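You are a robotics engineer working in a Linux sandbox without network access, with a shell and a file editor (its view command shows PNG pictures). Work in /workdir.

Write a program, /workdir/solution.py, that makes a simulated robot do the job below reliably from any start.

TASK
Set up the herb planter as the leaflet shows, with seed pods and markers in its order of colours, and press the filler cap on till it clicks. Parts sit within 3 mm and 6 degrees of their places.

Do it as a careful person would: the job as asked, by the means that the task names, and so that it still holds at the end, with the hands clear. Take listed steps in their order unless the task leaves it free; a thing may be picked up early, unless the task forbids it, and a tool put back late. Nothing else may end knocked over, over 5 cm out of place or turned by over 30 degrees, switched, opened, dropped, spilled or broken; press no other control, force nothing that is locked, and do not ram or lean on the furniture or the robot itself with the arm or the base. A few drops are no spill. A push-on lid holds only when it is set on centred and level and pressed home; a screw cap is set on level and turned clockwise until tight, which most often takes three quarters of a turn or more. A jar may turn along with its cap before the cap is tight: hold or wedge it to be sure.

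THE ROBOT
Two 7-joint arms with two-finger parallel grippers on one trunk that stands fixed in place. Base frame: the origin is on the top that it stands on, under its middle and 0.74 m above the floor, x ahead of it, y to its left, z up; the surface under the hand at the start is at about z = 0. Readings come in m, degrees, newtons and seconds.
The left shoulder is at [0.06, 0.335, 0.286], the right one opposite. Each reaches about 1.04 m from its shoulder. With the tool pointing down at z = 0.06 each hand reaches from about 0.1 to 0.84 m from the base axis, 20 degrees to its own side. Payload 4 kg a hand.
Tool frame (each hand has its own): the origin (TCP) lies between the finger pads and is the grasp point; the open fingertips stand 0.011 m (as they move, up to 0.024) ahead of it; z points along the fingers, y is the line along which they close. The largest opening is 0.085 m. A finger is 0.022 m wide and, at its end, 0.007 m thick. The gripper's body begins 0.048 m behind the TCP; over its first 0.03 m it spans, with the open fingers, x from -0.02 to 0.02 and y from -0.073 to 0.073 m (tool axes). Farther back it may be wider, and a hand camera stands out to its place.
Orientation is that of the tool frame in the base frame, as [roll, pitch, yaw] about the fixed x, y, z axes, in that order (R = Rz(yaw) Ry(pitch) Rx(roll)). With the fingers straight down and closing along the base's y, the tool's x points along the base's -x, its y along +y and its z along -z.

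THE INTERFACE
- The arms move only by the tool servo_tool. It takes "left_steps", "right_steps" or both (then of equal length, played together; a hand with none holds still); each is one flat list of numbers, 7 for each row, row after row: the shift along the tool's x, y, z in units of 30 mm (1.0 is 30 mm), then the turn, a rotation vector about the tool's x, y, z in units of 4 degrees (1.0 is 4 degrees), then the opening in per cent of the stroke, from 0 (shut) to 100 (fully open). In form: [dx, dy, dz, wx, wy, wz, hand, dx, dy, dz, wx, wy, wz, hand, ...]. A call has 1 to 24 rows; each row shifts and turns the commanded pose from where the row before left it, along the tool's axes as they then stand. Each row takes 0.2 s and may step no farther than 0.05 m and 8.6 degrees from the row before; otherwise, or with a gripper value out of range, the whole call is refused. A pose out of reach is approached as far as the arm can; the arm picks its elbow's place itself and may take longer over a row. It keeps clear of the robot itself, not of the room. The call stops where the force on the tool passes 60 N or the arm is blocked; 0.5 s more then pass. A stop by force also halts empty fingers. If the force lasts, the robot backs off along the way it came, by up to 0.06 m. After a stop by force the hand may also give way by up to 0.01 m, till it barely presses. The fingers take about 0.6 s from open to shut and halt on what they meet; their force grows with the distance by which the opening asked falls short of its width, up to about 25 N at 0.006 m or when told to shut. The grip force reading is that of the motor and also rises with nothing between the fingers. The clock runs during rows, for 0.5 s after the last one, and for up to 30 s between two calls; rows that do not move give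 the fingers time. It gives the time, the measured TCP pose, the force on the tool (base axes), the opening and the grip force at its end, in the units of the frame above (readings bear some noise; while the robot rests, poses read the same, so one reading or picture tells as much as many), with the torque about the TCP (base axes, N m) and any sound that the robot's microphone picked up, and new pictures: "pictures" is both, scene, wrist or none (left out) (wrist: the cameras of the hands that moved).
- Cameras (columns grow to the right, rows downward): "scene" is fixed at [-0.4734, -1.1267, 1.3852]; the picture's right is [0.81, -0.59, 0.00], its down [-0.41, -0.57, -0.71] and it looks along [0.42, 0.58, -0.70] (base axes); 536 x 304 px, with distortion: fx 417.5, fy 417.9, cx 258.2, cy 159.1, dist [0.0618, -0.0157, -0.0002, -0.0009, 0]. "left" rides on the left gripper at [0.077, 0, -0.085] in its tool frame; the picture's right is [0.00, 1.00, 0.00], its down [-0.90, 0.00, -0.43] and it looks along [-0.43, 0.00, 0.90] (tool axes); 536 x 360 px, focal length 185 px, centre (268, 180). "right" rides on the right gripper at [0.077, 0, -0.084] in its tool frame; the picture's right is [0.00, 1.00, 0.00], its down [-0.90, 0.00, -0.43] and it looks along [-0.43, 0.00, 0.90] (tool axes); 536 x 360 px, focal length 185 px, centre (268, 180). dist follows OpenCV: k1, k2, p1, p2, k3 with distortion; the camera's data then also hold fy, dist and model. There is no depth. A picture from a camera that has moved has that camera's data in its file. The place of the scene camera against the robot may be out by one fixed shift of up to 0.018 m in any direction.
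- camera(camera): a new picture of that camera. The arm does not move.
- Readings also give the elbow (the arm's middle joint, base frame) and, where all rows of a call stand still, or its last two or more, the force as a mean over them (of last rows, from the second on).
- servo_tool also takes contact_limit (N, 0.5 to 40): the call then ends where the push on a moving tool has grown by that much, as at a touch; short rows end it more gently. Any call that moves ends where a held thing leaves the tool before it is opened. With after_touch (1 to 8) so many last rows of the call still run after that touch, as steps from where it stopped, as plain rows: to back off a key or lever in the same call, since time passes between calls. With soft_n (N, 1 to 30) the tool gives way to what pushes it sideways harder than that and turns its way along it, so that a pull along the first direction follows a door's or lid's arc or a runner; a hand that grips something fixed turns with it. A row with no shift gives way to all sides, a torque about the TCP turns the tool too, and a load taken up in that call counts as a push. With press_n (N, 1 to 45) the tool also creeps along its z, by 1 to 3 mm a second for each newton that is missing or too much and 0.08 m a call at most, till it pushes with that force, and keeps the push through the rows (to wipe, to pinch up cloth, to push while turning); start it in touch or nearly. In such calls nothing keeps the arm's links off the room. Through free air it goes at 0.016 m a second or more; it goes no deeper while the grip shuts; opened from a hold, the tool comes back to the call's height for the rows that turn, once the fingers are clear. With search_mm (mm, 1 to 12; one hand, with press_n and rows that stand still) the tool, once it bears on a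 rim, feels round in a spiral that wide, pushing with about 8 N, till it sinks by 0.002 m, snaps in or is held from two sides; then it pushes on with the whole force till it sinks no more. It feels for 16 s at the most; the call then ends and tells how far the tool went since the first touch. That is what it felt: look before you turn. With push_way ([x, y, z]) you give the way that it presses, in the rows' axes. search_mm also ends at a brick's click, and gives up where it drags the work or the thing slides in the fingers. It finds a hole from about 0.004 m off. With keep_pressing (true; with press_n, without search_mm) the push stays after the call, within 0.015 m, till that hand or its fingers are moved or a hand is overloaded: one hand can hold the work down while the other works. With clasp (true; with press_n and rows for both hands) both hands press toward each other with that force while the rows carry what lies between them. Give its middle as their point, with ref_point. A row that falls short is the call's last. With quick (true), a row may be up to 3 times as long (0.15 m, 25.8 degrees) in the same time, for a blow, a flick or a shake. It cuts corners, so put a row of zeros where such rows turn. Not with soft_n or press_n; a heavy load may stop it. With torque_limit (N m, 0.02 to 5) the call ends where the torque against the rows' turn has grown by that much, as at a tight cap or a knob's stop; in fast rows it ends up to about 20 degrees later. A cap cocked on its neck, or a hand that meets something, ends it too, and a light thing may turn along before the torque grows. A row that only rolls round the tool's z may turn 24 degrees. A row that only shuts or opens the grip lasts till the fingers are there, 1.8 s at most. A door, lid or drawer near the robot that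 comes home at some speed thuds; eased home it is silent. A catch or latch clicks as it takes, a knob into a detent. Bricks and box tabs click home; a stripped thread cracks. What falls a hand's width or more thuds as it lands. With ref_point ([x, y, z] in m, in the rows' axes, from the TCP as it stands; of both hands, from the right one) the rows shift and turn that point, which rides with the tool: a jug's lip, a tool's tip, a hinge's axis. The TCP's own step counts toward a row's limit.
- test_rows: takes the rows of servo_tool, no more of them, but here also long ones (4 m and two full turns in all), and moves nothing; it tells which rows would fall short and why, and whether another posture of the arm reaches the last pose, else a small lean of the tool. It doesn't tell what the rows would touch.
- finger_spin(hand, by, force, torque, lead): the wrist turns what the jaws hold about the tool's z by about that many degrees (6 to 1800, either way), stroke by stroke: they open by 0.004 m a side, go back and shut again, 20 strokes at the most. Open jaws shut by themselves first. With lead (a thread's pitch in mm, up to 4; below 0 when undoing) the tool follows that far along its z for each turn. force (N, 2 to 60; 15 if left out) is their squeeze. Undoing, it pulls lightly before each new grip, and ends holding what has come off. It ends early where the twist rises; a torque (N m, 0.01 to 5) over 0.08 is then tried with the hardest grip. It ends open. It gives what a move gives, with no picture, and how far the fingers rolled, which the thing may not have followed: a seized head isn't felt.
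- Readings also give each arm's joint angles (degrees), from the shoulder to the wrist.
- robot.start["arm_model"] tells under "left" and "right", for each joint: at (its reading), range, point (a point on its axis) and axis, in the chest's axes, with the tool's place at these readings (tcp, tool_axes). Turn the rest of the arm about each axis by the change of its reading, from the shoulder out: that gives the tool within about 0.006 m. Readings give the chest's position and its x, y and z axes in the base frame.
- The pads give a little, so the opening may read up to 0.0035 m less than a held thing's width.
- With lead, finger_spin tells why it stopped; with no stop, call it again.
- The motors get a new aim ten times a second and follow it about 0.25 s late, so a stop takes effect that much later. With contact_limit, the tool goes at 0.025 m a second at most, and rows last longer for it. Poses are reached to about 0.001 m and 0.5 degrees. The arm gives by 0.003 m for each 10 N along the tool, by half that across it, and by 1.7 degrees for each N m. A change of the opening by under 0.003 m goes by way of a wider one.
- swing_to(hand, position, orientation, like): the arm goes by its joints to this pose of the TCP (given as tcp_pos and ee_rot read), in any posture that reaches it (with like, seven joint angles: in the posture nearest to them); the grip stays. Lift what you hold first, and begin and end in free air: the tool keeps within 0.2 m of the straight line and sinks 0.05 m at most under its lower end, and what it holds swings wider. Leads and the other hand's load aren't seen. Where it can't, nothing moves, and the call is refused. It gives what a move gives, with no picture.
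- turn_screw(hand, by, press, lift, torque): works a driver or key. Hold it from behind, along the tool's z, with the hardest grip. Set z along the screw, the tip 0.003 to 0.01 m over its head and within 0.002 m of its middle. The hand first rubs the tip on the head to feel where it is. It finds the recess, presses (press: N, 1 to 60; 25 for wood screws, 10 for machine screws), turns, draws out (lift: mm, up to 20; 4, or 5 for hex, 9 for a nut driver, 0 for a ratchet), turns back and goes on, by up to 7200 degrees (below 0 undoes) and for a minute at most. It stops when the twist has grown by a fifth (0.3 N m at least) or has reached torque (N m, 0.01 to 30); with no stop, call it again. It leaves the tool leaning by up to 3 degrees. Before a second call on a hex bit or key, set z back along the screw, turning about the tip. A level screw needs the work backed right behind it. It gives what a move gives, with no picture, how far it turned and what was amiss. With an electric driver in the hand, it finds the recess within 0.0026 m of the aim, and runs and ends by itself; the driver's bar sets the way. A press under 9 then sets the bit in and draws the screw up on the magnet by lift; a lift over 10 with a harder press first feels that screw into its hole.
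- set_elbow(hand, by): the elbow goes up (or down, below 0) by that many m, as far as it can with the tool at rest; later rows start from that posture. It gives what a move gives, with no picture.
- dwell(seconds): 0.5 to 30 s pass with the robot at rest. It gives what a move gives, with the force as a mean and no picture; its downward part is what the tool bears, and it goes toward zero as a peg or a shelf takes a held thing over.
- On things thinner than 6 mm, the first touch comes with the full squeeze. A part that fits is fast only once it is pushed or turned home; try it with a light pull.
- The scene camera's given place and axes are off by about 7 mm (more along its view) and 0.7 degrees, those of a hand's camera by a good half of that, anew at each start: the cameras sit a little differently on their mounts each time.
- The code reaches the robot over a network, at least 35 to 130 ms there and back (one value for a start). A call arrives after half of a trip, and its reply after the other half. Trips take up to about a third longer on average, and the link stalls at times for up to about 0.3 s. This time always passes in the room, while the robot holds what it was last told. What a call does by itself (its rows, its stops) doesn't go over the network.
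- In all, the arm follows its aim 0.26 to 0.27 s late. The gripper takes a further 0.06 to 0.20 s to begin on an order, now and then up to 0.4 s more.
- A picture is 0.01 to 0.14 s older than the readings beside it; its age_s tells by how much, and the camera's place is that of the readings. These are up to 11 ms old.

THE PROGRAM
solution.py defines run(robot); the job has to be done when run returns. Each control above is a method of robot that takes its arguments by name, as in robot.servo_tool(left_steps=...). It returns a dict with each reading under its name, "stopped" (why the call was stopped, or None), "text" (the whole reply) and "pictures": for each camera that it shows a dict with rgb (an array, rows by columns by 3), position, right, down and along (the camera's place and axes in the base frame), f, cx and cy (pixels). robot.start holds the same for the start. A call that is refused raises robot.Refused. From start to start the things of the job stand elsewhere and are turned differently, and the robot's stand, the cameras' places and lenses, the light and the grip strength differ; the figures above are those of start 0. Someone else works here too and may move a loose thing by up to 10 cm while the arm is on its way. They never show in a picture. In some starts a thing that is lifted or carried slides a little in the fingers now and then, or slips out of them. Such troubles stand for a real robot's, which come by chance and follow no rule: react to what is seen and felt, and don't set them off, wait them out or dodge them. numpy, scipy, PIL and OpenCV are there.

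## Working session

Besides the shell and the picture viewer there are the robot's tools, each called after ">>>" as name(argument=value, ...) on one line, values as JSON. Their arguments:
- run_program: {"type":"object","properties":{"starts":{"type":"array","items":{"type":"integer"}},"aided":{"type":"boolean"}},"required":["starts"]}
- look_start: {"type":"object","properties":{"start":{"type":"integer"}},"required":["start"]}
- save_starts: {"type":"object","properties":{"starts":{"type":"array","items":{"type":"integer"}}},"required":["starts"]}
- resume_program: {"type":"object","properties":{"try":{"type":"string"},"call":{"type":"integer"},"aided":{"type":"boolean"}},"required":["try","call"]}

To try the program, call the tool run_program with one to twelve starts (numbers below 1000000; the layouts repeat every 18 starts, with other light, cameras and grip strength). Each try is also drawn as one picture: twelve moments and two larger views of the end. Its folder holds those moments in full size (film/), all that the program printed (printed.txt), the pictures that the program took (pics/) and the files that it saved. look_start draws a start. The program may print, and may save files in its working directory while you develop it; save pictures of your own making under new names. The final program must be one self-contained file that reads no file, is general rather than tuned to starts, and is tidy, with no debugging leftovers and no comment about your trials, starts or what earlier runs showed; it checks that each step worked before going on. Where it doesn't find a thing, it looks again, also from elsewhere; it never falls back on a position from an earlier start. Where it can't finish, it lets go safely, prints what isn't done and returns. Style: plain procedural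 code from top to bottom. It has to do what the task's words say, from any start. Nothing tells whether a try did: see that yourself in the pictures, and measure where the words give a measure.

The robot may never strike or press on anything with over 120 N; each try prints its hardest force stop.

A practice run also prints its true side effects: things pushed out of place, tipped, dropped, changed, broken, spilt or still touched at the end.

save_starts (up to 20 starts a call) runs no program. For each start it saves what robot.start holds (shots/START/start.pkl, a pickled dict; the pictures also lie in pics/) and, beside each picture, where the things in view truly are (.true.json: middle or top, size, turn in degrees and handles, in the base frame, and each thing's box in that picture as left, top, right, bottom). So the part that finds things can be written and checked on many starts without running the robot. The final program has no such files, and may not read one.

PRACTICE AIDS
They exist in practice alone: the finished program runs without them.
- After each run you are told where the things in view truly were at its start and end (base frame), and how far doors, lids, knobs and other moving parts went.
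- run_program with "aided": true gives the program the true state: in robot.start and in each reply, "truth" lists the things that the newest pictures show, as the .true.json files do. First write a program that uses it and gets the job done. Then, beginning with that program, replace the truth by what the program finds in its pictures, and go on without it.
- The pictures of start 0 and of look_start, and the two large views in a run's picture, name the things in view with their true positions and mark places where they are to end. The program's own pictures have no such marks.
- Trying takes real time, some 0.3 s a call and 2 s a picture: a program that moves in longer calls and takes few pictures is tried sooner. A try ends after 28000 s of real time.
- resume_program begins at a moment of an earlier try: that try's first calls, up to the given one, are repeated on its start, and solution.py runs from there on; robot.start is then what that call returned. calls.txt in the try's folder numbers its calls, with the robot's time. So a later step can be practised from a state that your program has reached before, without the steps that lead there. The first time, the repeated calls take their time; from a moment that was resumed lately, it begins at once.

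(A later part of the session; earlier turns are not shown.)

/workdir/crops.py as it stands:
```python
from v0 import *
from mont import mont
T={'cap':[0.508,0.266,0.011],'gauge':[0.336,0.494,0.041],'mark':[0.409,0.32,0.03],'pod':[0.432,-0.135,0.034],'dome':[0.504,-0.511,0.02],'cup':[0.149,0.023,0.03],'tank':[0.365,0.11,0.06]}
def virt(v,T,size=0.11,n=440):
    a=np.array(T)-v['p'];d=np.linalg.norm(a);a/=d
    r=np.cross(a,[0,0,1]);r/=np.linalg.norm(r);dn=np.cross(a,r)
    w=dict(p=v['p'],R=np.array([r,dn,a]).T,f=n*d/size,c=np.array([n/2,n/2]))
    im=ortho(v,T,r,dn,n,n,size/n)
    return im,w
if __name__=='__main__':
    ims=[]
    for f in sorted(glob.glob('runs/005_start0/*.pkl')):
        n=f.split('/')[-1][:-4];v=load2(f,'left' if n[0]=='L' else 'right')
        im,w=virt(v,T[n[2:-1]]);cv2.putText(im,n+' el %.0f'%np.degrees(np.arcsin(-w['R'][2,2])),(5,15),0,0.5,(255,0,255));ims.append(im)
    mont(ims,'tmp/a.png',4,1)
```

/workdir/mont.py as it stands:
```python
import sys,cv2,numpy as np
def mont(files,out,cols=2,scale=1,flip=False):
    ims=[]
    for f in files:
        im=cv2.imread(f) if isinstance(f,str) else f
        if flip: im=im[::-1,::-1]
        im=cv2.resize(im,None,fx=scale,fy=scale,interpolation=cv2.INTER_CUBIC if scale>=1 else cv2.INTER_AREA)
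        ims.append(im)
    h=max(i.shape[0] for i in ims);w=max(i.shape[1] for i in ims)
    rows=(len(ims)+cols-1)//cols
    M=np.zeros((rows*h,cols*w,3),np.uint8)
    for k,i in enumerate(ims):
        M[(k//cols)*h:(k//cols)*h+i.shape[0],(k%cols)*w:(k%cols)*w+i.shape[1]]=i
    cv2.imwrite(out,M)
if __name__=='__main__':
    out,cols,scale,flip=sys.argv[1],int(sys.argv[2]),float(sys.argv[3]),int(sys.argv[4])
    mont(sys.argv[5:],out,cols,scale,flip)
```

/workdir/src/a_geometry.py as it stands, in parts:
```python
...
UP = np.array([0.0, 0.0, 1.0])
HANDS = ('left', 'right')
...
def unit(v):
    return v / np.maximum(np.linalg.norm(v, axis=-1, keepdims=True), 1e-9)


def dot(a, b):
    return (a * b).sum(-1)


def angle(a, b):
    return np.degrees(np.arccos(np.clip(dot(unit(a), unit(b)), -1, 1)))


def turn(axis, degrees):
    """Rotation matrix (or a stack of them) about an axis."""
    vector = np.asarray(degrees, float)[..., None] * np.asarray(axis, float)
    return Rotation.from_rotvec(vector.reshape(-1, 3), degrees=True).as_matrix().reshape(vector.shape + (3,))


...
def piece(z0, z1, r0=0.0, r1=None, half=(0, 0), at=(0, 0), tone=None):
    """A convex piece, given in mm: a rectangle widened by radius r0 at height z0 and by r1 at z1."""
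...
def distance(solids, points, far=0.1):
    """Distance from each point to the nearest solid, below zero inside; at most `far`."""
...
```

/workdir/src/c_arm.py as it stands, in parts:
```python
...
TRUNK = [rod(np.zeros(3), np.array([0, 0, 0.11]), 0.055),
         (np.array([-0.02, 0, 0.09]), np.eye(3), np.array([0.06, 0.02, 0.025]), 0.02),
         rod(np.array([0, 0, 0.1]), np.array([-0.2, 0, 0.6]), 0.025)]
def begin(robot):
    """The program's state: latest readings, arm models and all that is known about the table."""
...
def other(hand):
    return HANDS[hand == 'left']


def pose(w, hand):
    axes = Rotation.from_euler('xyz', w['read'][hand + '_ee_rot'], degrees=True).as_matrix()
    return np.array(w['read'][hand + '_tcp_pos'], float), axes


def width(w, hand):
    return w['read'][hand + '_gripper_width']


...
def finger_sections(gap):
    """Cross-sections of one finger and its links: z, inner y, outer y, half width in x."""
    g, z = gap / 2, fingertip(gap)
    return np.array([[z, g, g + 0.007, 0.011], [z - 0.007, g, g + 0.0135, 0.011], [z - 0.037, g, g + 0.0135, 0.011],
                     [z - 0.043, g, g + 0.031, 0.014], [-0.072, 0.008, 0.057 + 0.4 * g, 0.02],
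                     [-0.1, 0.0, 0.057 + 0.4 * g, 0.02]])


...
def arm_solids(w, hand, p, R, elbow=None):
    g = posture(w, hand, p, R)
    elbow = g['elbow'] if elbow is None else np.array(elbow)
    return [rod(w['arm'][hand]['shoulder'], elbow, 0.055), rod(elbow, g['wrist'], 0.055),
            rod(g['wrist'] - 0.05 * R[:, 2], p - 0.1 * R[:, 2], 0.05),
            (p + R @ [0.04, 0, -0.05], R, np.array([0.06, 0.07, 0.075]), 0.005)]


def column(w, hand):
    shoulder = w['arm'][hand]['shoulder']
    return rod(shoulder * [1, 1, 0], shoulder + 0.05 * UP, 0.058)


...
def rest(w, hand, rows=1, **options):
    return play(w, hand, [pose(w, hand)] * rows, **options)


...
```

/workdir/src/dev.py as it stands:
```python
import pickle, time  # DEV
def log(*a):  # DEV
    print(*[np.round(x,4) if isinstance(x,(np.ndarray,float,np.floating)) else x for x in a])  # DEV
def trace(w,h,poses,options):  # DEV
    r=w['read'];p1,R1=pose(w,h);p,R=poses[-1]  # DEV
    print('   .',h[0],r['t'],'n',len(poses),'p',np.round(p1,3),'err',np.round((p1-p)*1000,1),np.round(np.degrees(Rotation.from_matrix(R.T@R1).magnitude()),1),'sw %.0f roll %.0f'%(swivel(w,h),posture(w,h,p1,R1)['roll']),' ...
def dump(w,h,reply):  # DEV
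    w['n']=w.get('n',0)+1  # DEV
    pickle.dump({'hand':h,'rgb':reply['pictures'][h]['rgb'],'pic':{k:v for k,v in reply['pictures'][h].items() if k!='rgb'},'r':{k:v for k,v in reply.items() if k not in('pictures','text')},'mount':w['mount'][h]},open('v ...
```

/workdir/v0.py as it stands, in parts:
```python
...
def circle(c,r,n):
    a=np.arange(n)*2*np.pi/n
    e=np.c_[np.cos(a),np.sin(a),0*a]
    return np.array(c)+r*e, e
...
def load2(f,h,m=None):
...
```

View /workdir/tmp/m.png

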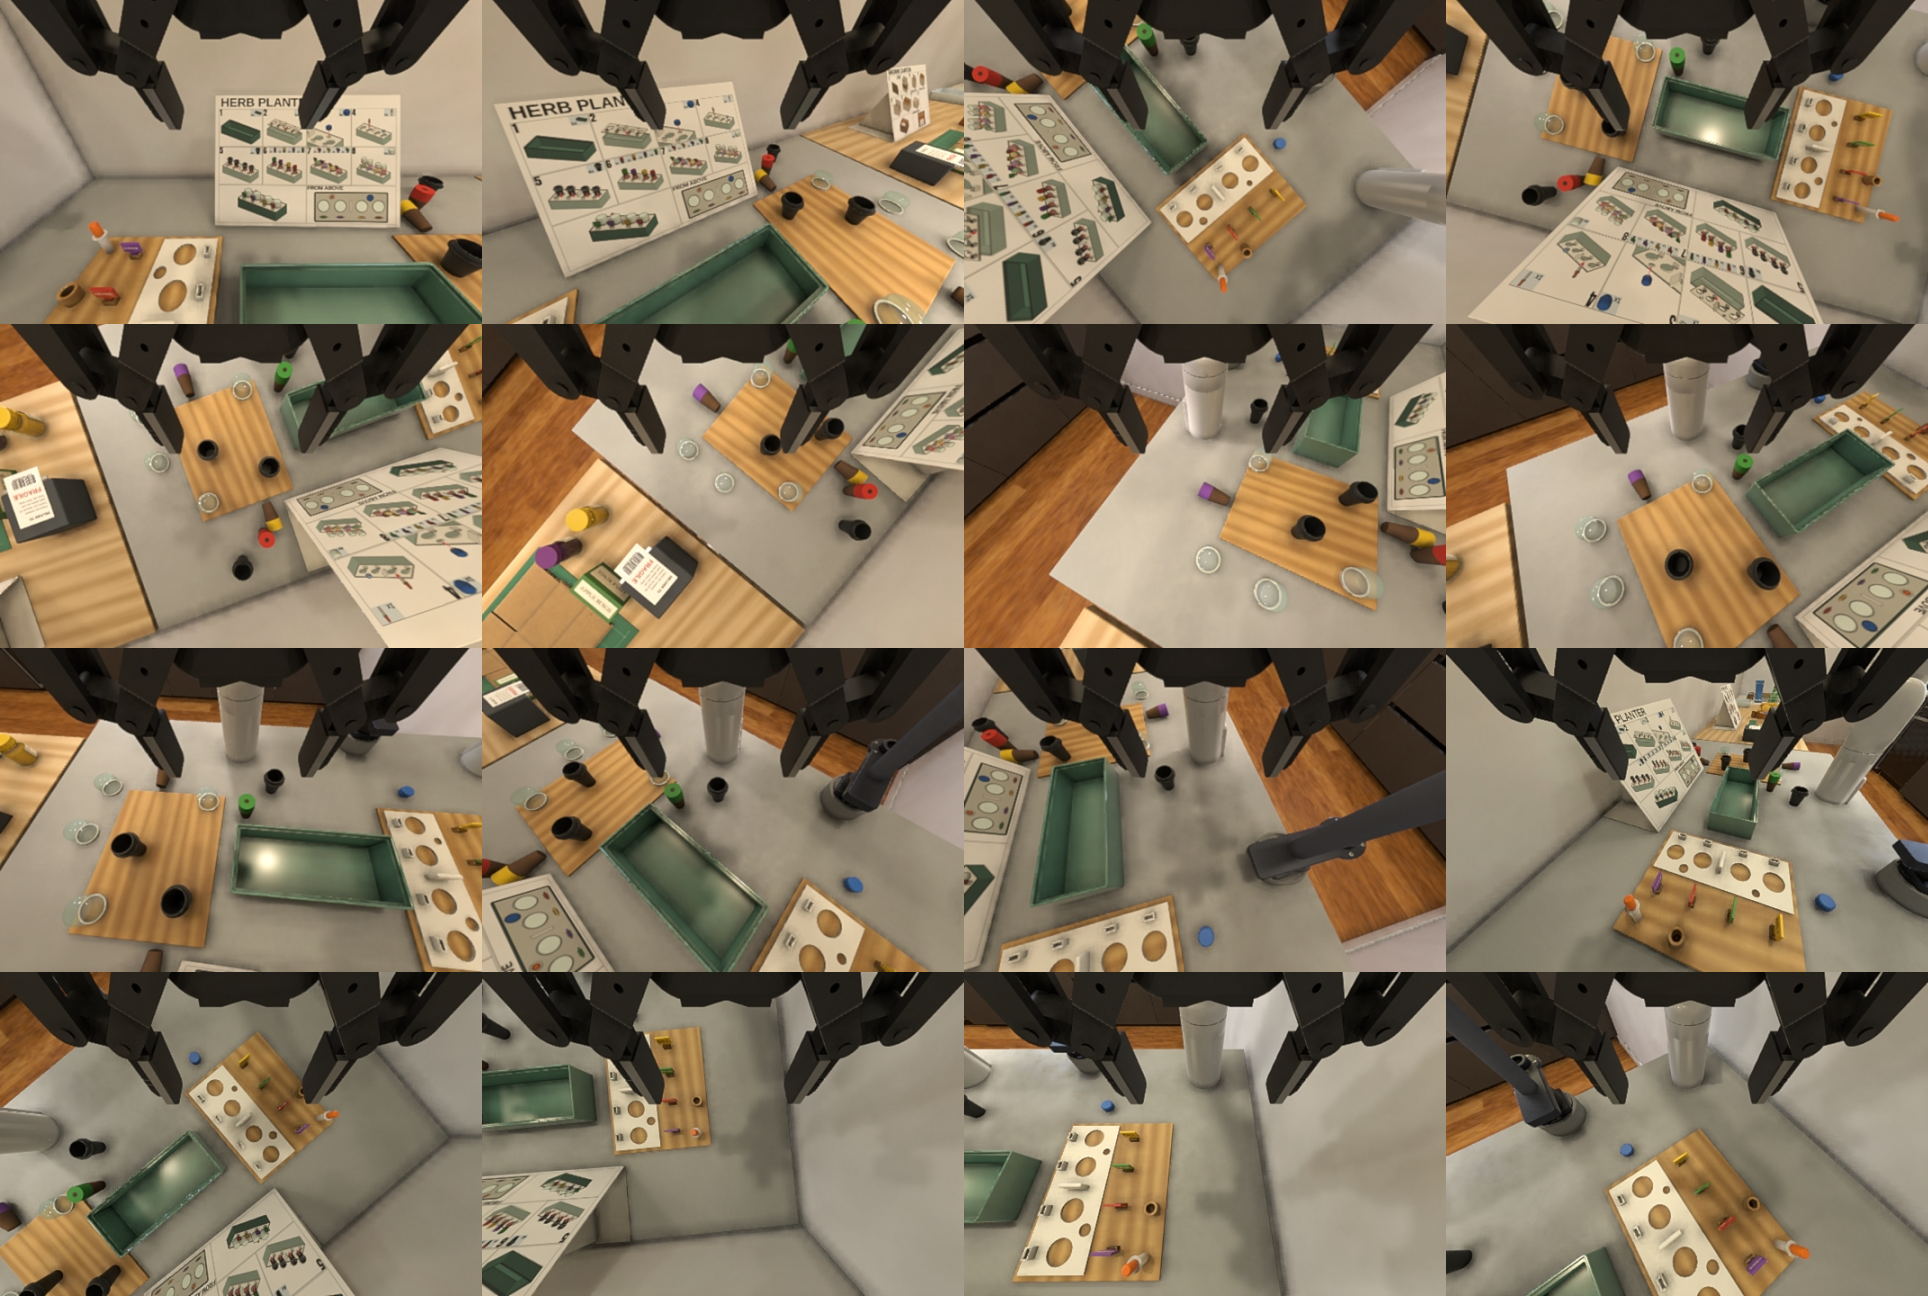

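View /workdir/tmp/m2.png

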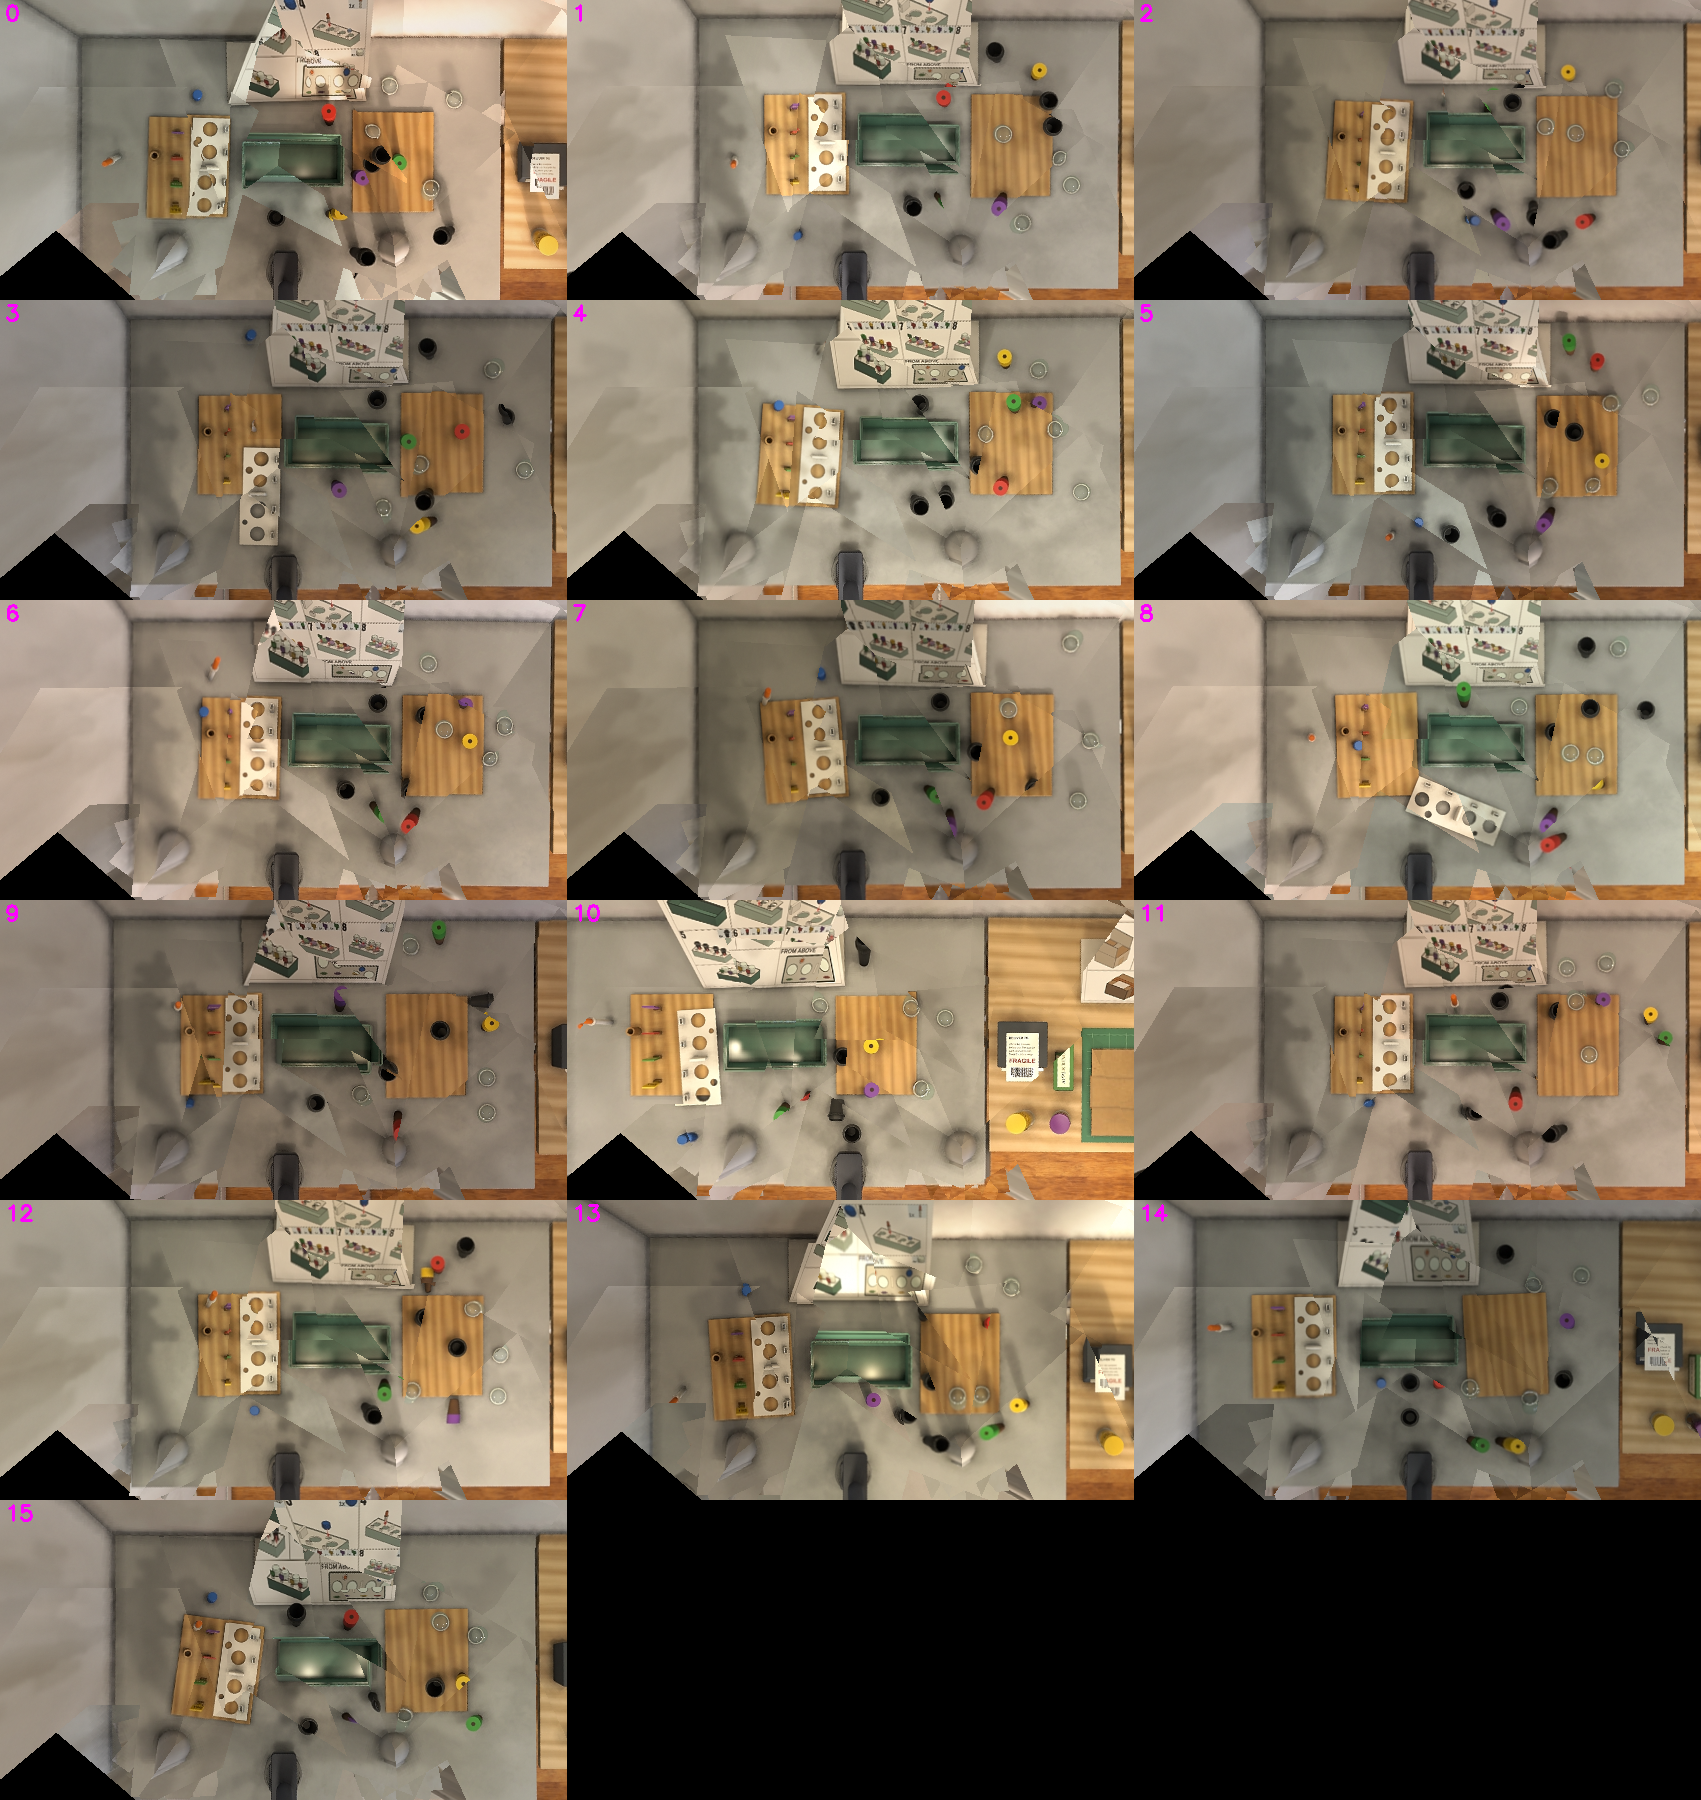

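```bash
cd /workdir && python3 - <<'E'
from crops import *
ims=[]
for f in sorted(glob.glob('runs/005_start0/*.pkl')):
    n=f.split('/')[-1][:-4];v=load2(f,'left' if n[0]=='L' else 'right')
    im,w=virt(v,T[n[2:-1]],0.1,340);cv2.putText(im,n+' el %.0f'%np.degrees(np.arcsin(-w['R'][2,2])),(5,15),0,0.5,(255,0,255));ims.append(im)
mont(ims,'tmp/m.png',5,1);print(len(ims))
E
ls runs/004_start0/*.pkl runs/006_start0/*.pkl | xargs -n1 basename | paste -s
```

```text
15
L_deck0.pkl	L_deck1.pkl	L_deck2.pkl	L_deck3.pkl	L_deck4.pkl	L_deck5.pkl	L_deck6.pkl	L_deck7.pkl	L_deck8.pkl	L_deck9.pkl	L_deckc0.pkl	L_deckc1.pkl	L_deckc2.pkl	L_deckc3.pkl	R_deck0.pkl	R_deck1.pkl	R_deck2.pkl	R_deck3.pkl	R_deck4.pkl	R_tank0.pkl	R_tank1.pkl	R_tank2.pkl	R_tank3.pkl	R_tank4.pkl	R_tank5.pkl	R_tank6.pkl	L_cup.pkl	L_dome.pkl	L_done_deck.pkl	L_done_gauge.pkl	L_done_marker.pkl	L_g100.pkl	L_g30.pkl	L_g70.pkl	L_gside.pkl	L_hold_cap.pkl	L_hold_deck.pkl	L_hold_gauge.pkl	L_hold_marker.pkl	L_over_cap.pkl	L_over_deck.pkl	L_over_gauge.pkl	L_over_marker.pkl	L_pod.pkl	R_cap.pkl	R_deck.pkl	R_done_cup.pkl	R_done_dome.pkl	R_done_pod.pkl	R_end.pkl	R_gauge.pkl	R_hold_cup.pkl	R_hold_dome.pkl	R_hold_pod.pkl	R_marker.pkl	R_over_cup.pkl	R_over_dome.pkl	R_over_pod.pkl
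```

View /workdir/tmp/m.png

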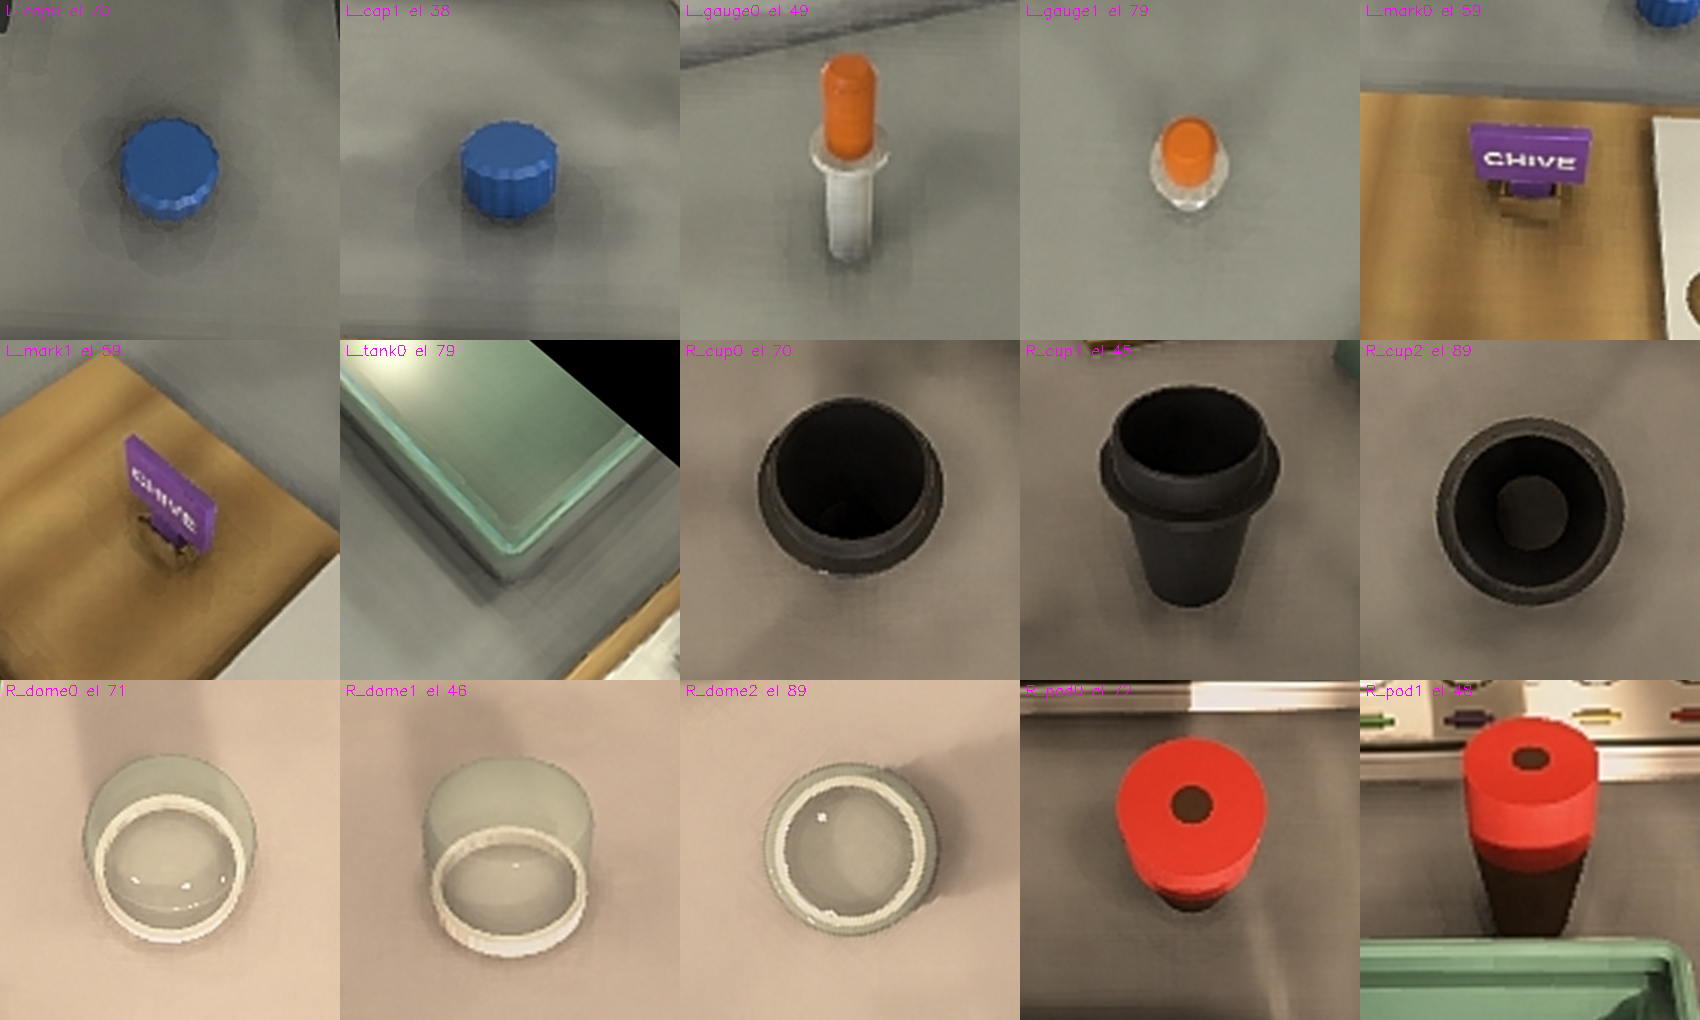

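```bash
cd /workdir && cat > src/b_parts.py <<'E'
# ---------------------------------------------------------------- the parts

COLOURS = ('green', 'purple', 'yellow', 'red')
COLUMNS = (-108, -42, 42, 108)
DECK_TOP, LEDGE = 4.4, 60.4

# Each part is a few convex pieces round its z axis, from its foot up; 'own' is a pod's or marker's colour.
SHAPES = {
    'tank': [piece(0, 65, 4, half=(141, 55.5), tone='tank')],
    'deck': [piece(0, DECK_TOP, half=(140, 55), tone='white'), piece(DECK_TOP, 33, half=(4, 20))]
    + [piece(DECK_TOP, 16, half=(10, 5), at=(x, -39)) for x in COLUMNS],
    'cap': [piece(6, 21, 13.8, tone='blue'), piece(0, 6, 10, tone='blue')],
    'gauge': [piece(52.5, 79, 7, tone='orange'), piece(79, 81, 7, 5, tone='orange'),
              piece(50, 52.5, 11, tone='white'), piece(0, 50, 6.5, 7, tone='white')],
    'cup': [piece(0, 46, 14, 19.5, tone='black'), piece(46, 49, 24.5, tone='black'), piece(49, 59, 20, tone='black')],
    'pod': [piece(48, 68, 17.5, tone='own'), piece(42, 48, 16.5, tone='own'), piece(0, 42, 12, 16, tone='brown')],
    'marker': [piece(22, 43, half=(16, 2), tone='own'), piece(0, 22, half=(7, 2))],
    'dome': [piece(0, 4, 24, tone='white'), piece(4, 34, 24, tone='clear'), piece(34, 40, 24, 19, tone='clear')],
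}
# Round holes through the first piece: x, y and radius.
HOLES = {'deck': [(x, 4, 21.2) for x in COLUMNS] + [(-75, 40, 7.55), (75, 38, 10.5)], 'dome': [(0, 0, 21.5)]}
# The tilt at which a part comes to lie when it has fallen over.
LYING = dict(cap=90, gauge=85.5, cup=78, pod=83, marker=90, dome=90)
# Heights that loose parts stand on: the table and the boards on it.
FLOORS = (0.0, 0.008)


def new_thing(kind, p, R, colour=None):
    return dict(kind=kind, colour=colour, p=np.array(p, float), R=np.array(R, float))


def name(thing):
    return f"{thing['colour']} {thing['kind']}" if thing['colour'] else thing['kind']


def tone_of(thing, part):
    return thing['colour'] if part['tone'] == 'own' else part['tone']


def corners(kind):
    return np.concatenate([part['rings'].reshape(-1, 3) for part in SHAPES[kind]])


def to_world(thing, points):
    return thing['p'] + np.asarray(points) @ thing['R'].T


def middle(thing):
    return to_world(thing, UP * corners(thing['kind'])[:, 2].max() / 2)


def tilt(thing):
    return float(angle(thing['R'][:, 2], UP))


def solids_of(thing):
    return [(to_world(thing, part['centre']), thing['R'], part['half'], part['radius'])
            for part in SHAPES[thing['kind']]]


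def load_points(w, hand):
    """Points on the part that a hand holds, in its tool frame."""
    if hand not in w['held']:
        return None
    shift, axes = w['held'][hand]['in_hand']
    points = corners(w['held'][hand]['kind'])[::3]
    if w['held'][hand]['kind'] == 'deck':
        points = np.array(list(itertools.product(np.linspace(-0.14, 0.14, 13), np.linspace(-0.055, 0.055, 5), [0])))
    return shift + points @ axes.T


E
cat > src/d_vision.py <<'E'
# ---------------------------------------------------------------- seeing

PITCH = np.radians(25.5)
CAMERA_AT = np.array([0.077, 0.0, -0.085])
CAMERA_AXES = np.array([[0, 1, 0], [-np.cos(PITCH), 0, -np.sin(PITCH)], [-np.sin(PITCH), 0, np.cos(PITCH)]]).T
# The way in which red, green and blue change from the surroundings into each tone.
CONTRAST = dict(green=(-0.6, 1, -0.5), purple=(0.3, -1.1, 0.8), yellow=(0.1, 0.7, -1.1), red=(1, -1.2, 0),
                blue=(-1, 0, 0.9), orange=(1, -0.6, -0.7), black=(-0.35, -0.35, -0.2), brown=(-0.3, -0.4, -0.2),
                white=(0, 0.3, 0.7), clear=(-1.5, 1, 0.5), tank=(-1.6, 1, 0))


def camera(w, view):
    """Place and axes of the camera that took a view: the tool's pose and the calibrated mount."""
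    (p, R), mount = view['tool'], w['mount'][view['hand']]
    return p + R @ (CAMERA_AT + CAMERA_AXES @ mount[:3]), R @ CAMERA_AXES @ turn(np.degrees(mount[3:]), 1.0)


def project(view, cam, points):
    local = (points - cam[0]) @ cam[1]
    return local[..., :2] / np.maximum(local[..., 2:], 0.002) * view['focal'] + view['centre']


def sample(image, pixels):
    pixels = np.float32(pixels)
    return cv2.remap(image, pixels[..., 0], pixels[..., 1], cv2.INTER_LINEAR)


def finger_mask(w, view):
    """1 where the picture is not hidden by the gripper."""
    (p, R), cam = view['tool'], camera(w, view)
    sections = finger_sections(view['gap'])
    lumps = [[(x * half, side * y, z) for z, inner, outer, half in sections[k:k + 2] for x in (-1, 1) for y in (inner, outer)]
             for k in range(len(sections) - 1) for side in (-1, 1)]
    lumps.append(list(itertools.product((-0.018, 0.018), (-0.04, 0.04), (-0.069, -0.1))))
    hidden = np.zeros(view['rgb'].shape[:2], np.uint8)
    for lump in lumps:
        pixels = np.clip(project(view, cam, p + np.array(lump) @ R.T), -9000, 9000)
        cv2.fillConvexPoly(hidden, cv2.convexHull(np.int32(pixels)), 1)
    hidden[[0, -1]] = hidden[:, [0, -1]] = 1
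    size = 7 if w['mount'][view['hand']].any() else 15
    return np.float32(1 - cv2.dilate(hidden, np.ones((size, size), np.uint8)))


def white_balance(rgb):
    """Takes out the colour cast, from the commonest near-grey colour: that of table and walls."""
    pixels = rgb[::4, ::4].reshape(-1, 3)
    pixels = np.log(pixels[(pixels.min(1) > 45) & (pixels.max(1) < 245)])
    casts, cast = pixels - pixels.mean(1, keepdims=True), np.array([0.04, 0.0, -0.04])
    for radius in (0.25, 0.16, 0.12):
        near = np.linalg.norm(casts - cast, axis=1) < radius
        if near.sum() > 200:
            cast = np.median(casts[near], axis=0)
    return rgb * np.float32(np.exp(-cast))


def make_view(w, hand, reply):
    picture = reply['pictures'][hand]
    rgb = white_balance(cv2.GaussianBlur(np.float32(picture['rgb']), (0, 0), 0.6))
    view = dict(hand=hand, tool=pose(w, hand), gap=width(w, hand), time=reply['t'], rgb=rgb, focal=picture['f'],
                centre=np.array([picture['cx'], picture['cy']]) - 0.5, blocks=obstacles_to_sight(w, hand))
    view['free'] = finger_mask(w, view)
    return view


def obstacles_to_sight(w, hand):
    far = other(hand)
    return TRUNK + [column(w, hand), column(w, far)] + arm_solids(w, far, *pose(w, far), w['read'][far + '_elbow'])


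def look(w, hand):
    """Takes a picture with the hand at rest and keeps it."""
    reply = rest(w, hand, pictures='wrist')
    dump(w, hand, reply)  # DEV
    w['views'].append(make_view(w, hand, reply))
    return w['views'][-1]


def in_sight(w, view, points, but=()):
    """Which points the view shows, given the gripper, the robot and the known things in between."""
    cam = camera(w, view)
    seen = sample(view['free'], project(view, cam, points)[None])[0] > 0.99
    if seen.any():
        solids = view['blocks'] + w.get('leaflet', []) + [
            solid for thing in w['things'] if thing['kind'] != 'dome' and not any(thing is t for t in but)
            and thing.get('since', 0) <= view['time'] for solid in solids_of(thing)]
        ray = cam[0] - points[seen]
        length = np.linalg.norm(ray, axis=1)[:, None]
        reach = np.minimum(np.geomspace(0.003, 0.5, 32), length)
        seen[seen] = distance(solids, points[seen, None] + reach[..., None] * unit(ray)[:, None], 0.001).min(1) > -0.0005
    return seen


def outline(thing, view, cam):
    """Points on the edges that a thing shows to a camera, their outward normals in the picture, and their tones."""
    eye = (cam[0] - thing['p']) @ thing['R']
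    parts = [part for part in SHAPES[thing['kind']] if part['tone'] or thing['kind'] == 'deck']
    hulls = []
    for part in parts:
        points = part['rings'].reshape(-1, 3)
        pixels = project(view, cam, to_world(thing, points))
        order = cv2.convexHull(np.float32(pixels), returnPoints=False).ravel()
        order = np.r_[order, order[0]]
        sides = np.diff(pixels[order], axis=0)
        hulls.append((points[order], pixels[order[:-1]], unit(sides[:, ::-1] * [1, -1]), np.linalg.norm(sides, axis=1)))
    edges = []
    for part, (points, _, normals, lengths) in zip(parts, hulls):
        run = np.r_[0, np.cumsum(lengths)]
        count = int(np.clip(run[-1] / 2.5, 8, 130))
        at = (np.arange(count) + 0.5) / count * run[-1]
        edges.append((part, np.transpose([np.interp(at, run, points[:, k]) for k in range(3)]),
                      normals[np.searchsorted(run, at) - 1]))
    for x, y, radius in np.array(HOLES.get(thing['kind'], [])) / 1000:
        out = turn(UP, np.linspace(0, 360, int(radius * 1500) + 6, endpoint=False))[:, :, 0]
        points = [x, y, 0] + radius * out
        points[:, 2] = np.where(dot(out, eye - points) * eye[2] > 0, 2 * parts[0]['half'][2], 0)
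        ends = project(view, cam, to_world(thing, [points, points + 1e-4 * np.cross(UP, out)]))
        edges.append((parts[0], points, unit((ends[1] - ends[0])[:, ::-1] * [1, -1]) * np.sign(eye[2])))
    found = []
    for part, points, normals in edges:
        if part['tone'] is None:
            continue
        pixels = project(view, cam, to_world(thing, points))
        keep = np.ones(len(points), bool)
        for rival, (_, corner, normal, _) in zip(parts, hulls):
            nearer = np.linalg.norm(rival['centre'] - eye) < np.linalg.norm(part['centre'] - eye)
            if rival is not part and (rival['tone'] in (part['tone'], None) or part['tone'] == 'clear'
                                      or nearer and rival['tone'] != 'clear'):
                keep &= ((pixels + normals) @ normal.T - dot(corner, normal)).max(1) > 0
        found.append((points[keep], normals[keep], np.tile(CONTRAST[tone_of(thing, part)], (keep.sum(), 1))))
    return [np.concatenate(each) for each in zip(*found)]


def find_edges(view, pixels, normals, contrast, reach):
    """Searches along each normal for the edge of the tone: its offset in pixels and its strength (0 to 1)."""
    steps = np.arange(-reach - 1.5, reach + 1.51, 0.5)
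    along = normals[:, ::-1] * [0.8, -0.8]
    profile = sum(sample(view['rgb'], (pixels + k * along)[:, None] + steps[:, None] * normals[:, None])
                  for k in (-1, 1)) / 2
    change = profile[:, :-4] - profile[:, 4:]
    level = (profile[:, :-4] + profile[:, 4:]).mean(-1) / 2 + 30
    slope = np.maximum(dot(change, contrast[:, None]), 0)
    strength = slope / (slope + 0.1 * level)
    steps, rows = steps[2:-2], np.arange(len(pixels))
    peak = (slope[:, 1:-1] >= slope[:, :-2]) & (slope[:, 1:-1] >= slope[:, 2:])
    best = 1 + np.argmax(peak * strength[:, 1:-1] * np.exp(-0.5 * (steps[1:-1] / reach) ** 2), axis=1)
    a, b, c = (slope[rows, best + k] for k in (-1, 0, 1))
    offset = steps[best] + 0.5 * np.clip(0.5 * (a - c) / np.minimum(a - 2 * b + c, -1e-6), -0.5, 0.5)
    return offset, strength[rows, best] * peak[rows, best - 1]


def fit(w, things, views, reaches=(4, 3, 2, 1.5), give=(10, 10, 10, 10, 10, 10), mounts=False):
    """Moves things (and the camera mounts) till their outlines lie on the edges in the views.

    `give` is how far a thing is expected to shift (mm) and turn (degrees) along and about the base's axes.
    Sets each thing's 'match', the share of its outline that was found, and 'seen', the number of points tried.
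    """
    count = 6 * len(things) + 12
    prior = np.r_[np.tile(np.multiply(give, [1e-3] * 3 + [np.pi / 180] * 3), len(things)),
                  np.tile([0.004] * 3 + [0.008] * 3, 2) * (1 if mounts else 1e-5)] ** -2.0
    moved = np.r_[np.zeros(count - 12), np.concatenate([w['mount'][hand] for hand in HANDS]) * mounts]
    models = {}
    for round_, reach in enumerate(reaches):
        normal, pull = np.diag(prior), -prior * moved
        for i, thing in enumerate(things):
            hits, centre = [], middle(thing)
            for j, view in enumerate(views):
                cam = camera(w, view)
                if round_ % 2 == 0:
                    model = outline(thing, view, cam) if ((centre - cam[0]) @ cam[1])[2] > 0.03 else None
                    seen = in_sight(w, view, to_world(thing, model[0]), [thing]) if model else np.zeros(1)
                    models[i, j] = [each[seen] for each in model] if seen.sum() > 4 else None
                if models[i, j] is None:
                    continue
                points, normals, contrast = models[i, j]
                points = to_world(thing, points)
                pixels = project(view, cam, points)
                offset, strength = find_edges(view, pixels, normals, contrast, reach)
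                hits.append(np.minimum(strength / 0.5, 1) * np.exp(-0.5 * (offset / 0.8) ** 2))
                depth = ((points - cam[0]) @ cam[1][:, 2])[:, None]
                slope = np.c_[normals * view['focal'], -dot(normals, pixels - view['centre'])] @ cam[1].T / depth
                rows, k = np.zeros((len(points), count)), count - 12 + 6 * HANDS.index(view['hand'])
                rows[:, 6 * i:6 * i + 6] = np.c_[slope, np.cross(points - centre, slope)]
                rows[:, k:k + 6] = -np.c_[slope @ cam[1], np.cross(points - cam[0], slope) @ cam[1]]
                weight = strength ** 2 / (1 + (offset / (0.3 * reach)) ** 2) / 0.5
                normal += rows.T @ (rows * weight[:, None])
                pull += rows.T @ (offset * weight)
            hits = np.concatenate(hits + [[]])
            thing['match'], thing['seen'] = hits.sum() / (len(hits) + 5), len(hits)
        step = np.linalg.solve(normal, pull)
        moved += step
        for thing, change in zip(things, step.reshape(-1, 6)):
            centre, spin = middle(thing), turn(np.degrees(change[3:]), 1.0)
            thing['p'], thing['R'] = centre + change[:3] + spin @ (thing['p'] - centre), spin @ thing['R']
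        if mounts:
            w['mount'].update(zip(HANDS, moved[-12:].reshape(2, 6).copy()))


E
cat > dv.py <<'E'
# offline helpers: build the module from src and load recorded views
import glob,pickle,sys,types,importlib,numpy as np,cv2,time
from mont import mont
np.set_printoptions(precision=4,suppress=True,linewidth=200)
def build():
    files=sorted(glob.glob('/workdir/src/[a-k]_*.py'));files.insert(1,'/workdir/src/dev.py')
    src=''.join(open(f).read() for f in files);open('/workdir/tmp/S.py','w').write(src);sys.path.insert(0,'/workdir/tmp')
    import S;return S
S=build()
RUNS={int(d.split('start')[1]):d for d in sorted(glob.glob('/workdir/runs/01[01]_start*'))}
def world(k):
    return S.begin(types.SimpleNamespace(start=pickle.load(open(f'/workdir/shots/{k%18}/start.pkl','rb'))))
def addview(w,f):
    d=pickle.load(open(f,'rb'))
    if 'hand' in d: h=d['hand'];pic=dict(d['pic'],rgb=d['rgb']);tr=d['r'].get('truth')
    else: h='left' if '/L_' in f else 'right';pic=d['pic'];tr=d.get('truth')
    w['read']=d['r'];v=S.make_view(w,h,dict(d['r'],pictures={h:pic}));v['raw']=pic['rgb'];v['truth']=tr;v['file']=f;w['views'].append(v);return v
def load(k,d=None):
    w=world(k)
    for f in sorted(glob.glob((d or RUNS[k])+'/v*.pkl')):addview(w,f)
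    return w
KIND={'planter deck':'deck','pod cup':'cup','sprouting dome':'dome','filler cap':'cap','float gauge':'gauge'}
COL=dict(basil='green',chive='purple',dill='yellow',thyme='red')
def truth(views):
    T={}
    for v in views:
        for t in v['truth'] or []:T[t['name'],tuple(t['centre'])]=t
    out=[]
    for (n,c),t in T.items():
        kind=KIND.get(n) or ('pod' if 'seed' in n else 'marker' if 'marker' in n else None)
        if kind is None:continue
        th=S.new_thing(kind,np.array(c)-[0,0,t['size'][2]/2],S.turn(S.UP,t['yaw']),COL.get(n.split()[0]));th['c']=np.array(c);th['tilt']=t['tilt'];out.append(th)
    return out
def draw(w,v,things,scale=2,crop=None,edges=True):
    cam=S.camera(w,v);im=cv2.resize(v['raw'][...,::-1],None,fx=scale,fy=scale,interpolation=cv2.INTER_CUBIC)
    cs,_=cv2.findContours(np.uint8(v['free']),cv2.RETR_LIST,cv2.CHAIN_APPROX_NONE);cv2.polylines(im,[np.int32(c*scale+scale//2) for c in cs],True,(0,255,255),1)
    for t in things:
        if ((S.middle(t)-cam[0])@cam[1])[2]<0.03:continue
        P,N,C=S.outline(t,v,cam);P=S.to_world(t,P);uv=S.project(v,cam,P);ok=S.in_sight(w,v,P,[t])
        if not ok.any():continue
        off,st=S.find_edges(v,uv,N,C,1.5);hit=np.minimum(st/0.5,1)*np.exp(-0.5*(off/0.8)**2)
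        for q,o,hh in zip(uv,ok,hit):
            if o:cv2.circle(im,tuple(np.int32(((q+0.5)*scale-0.5)*16)),8*max(1,scale//3),(255,255,0) if hh>0.5 else (255,0,255),-1,cv2.LINE_AA,4)
    if crop is not None:
        c=np.int32((S.project(v,cam,crop[0])+0.5)*scale);r=crop[1];im=cv2.copyMakeBorder(im,r,r,r,r,0);c=np.clip(c,0,[536*scale-1,360*scale-1]);im=im[c[1]:c[1]+2*r,c[0]:c[0]+2*r]
    return im[::-1,::-1].copy()
E
cat > t1.py <<'E'
from dv import *
w=world(0)
V=[addview(w,f) for f in sorted(glob.glob('runs/004_start0/?_deck*.pkl'))]
deck=S.new_thing('deck',[0.302,0.226,0.008],S.turn(S.UP,-1));w['things']=[deck]
t=time.time();S.fit(w,[deck],V,(8,8,6,6,4,3,2,2,1.5,1.5),mounts=True);print(time.time()-t,deck,{h:m*1000 for h,m in w['mount'].items()})
print(np.array(pickle.load(open('tmp/ba_tcp_0.pkl','rb'))[0])*1000)
pickle.dump(w['mount'],open('tmp/mount0.pkl','wb'))
for v in V:v['free']=S.finger_mask(w,v)
A=[addview(w,f'runs/009_start0/{n}.pkl') for n in('R_over_marker','L_over_cap','R_over_dome')]
mont([draw(w,v,[deck]) for v in V[:3]]+[draw(w,v,[]) for v in A],'tmp/m.png',2,0.9)
E
python3 t1.py
```

```text
1.9862923622131348 {'kind': 'deck', 'colour': None, 'p': array([0.3017, 0.2261, 0.0092]), 'R': array([[ 0.9998,  0.0193, -0.    ],
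       [-0.0193,  0.9998, -0.0026],
       [-0.    ,  0.0026,  1.    ]]), 'match': np.float64(0.8344058519982108), 'seen': 5406} {'left': array([-1.8903, -1.6342, -4.0215,  3.0183,  7.3055, -4.8048]), 'right': array([-1.6487,  1.8802, -6.519 ,  0.7188,  6.8706, -7.9605])}
[[-1.8971 -2.1448 -3.0972  2.3253  7.2117 -4.7125]
 [-1.7722  2.91   -6.2549  4.2726  7.8442 -8.869 ]]
```

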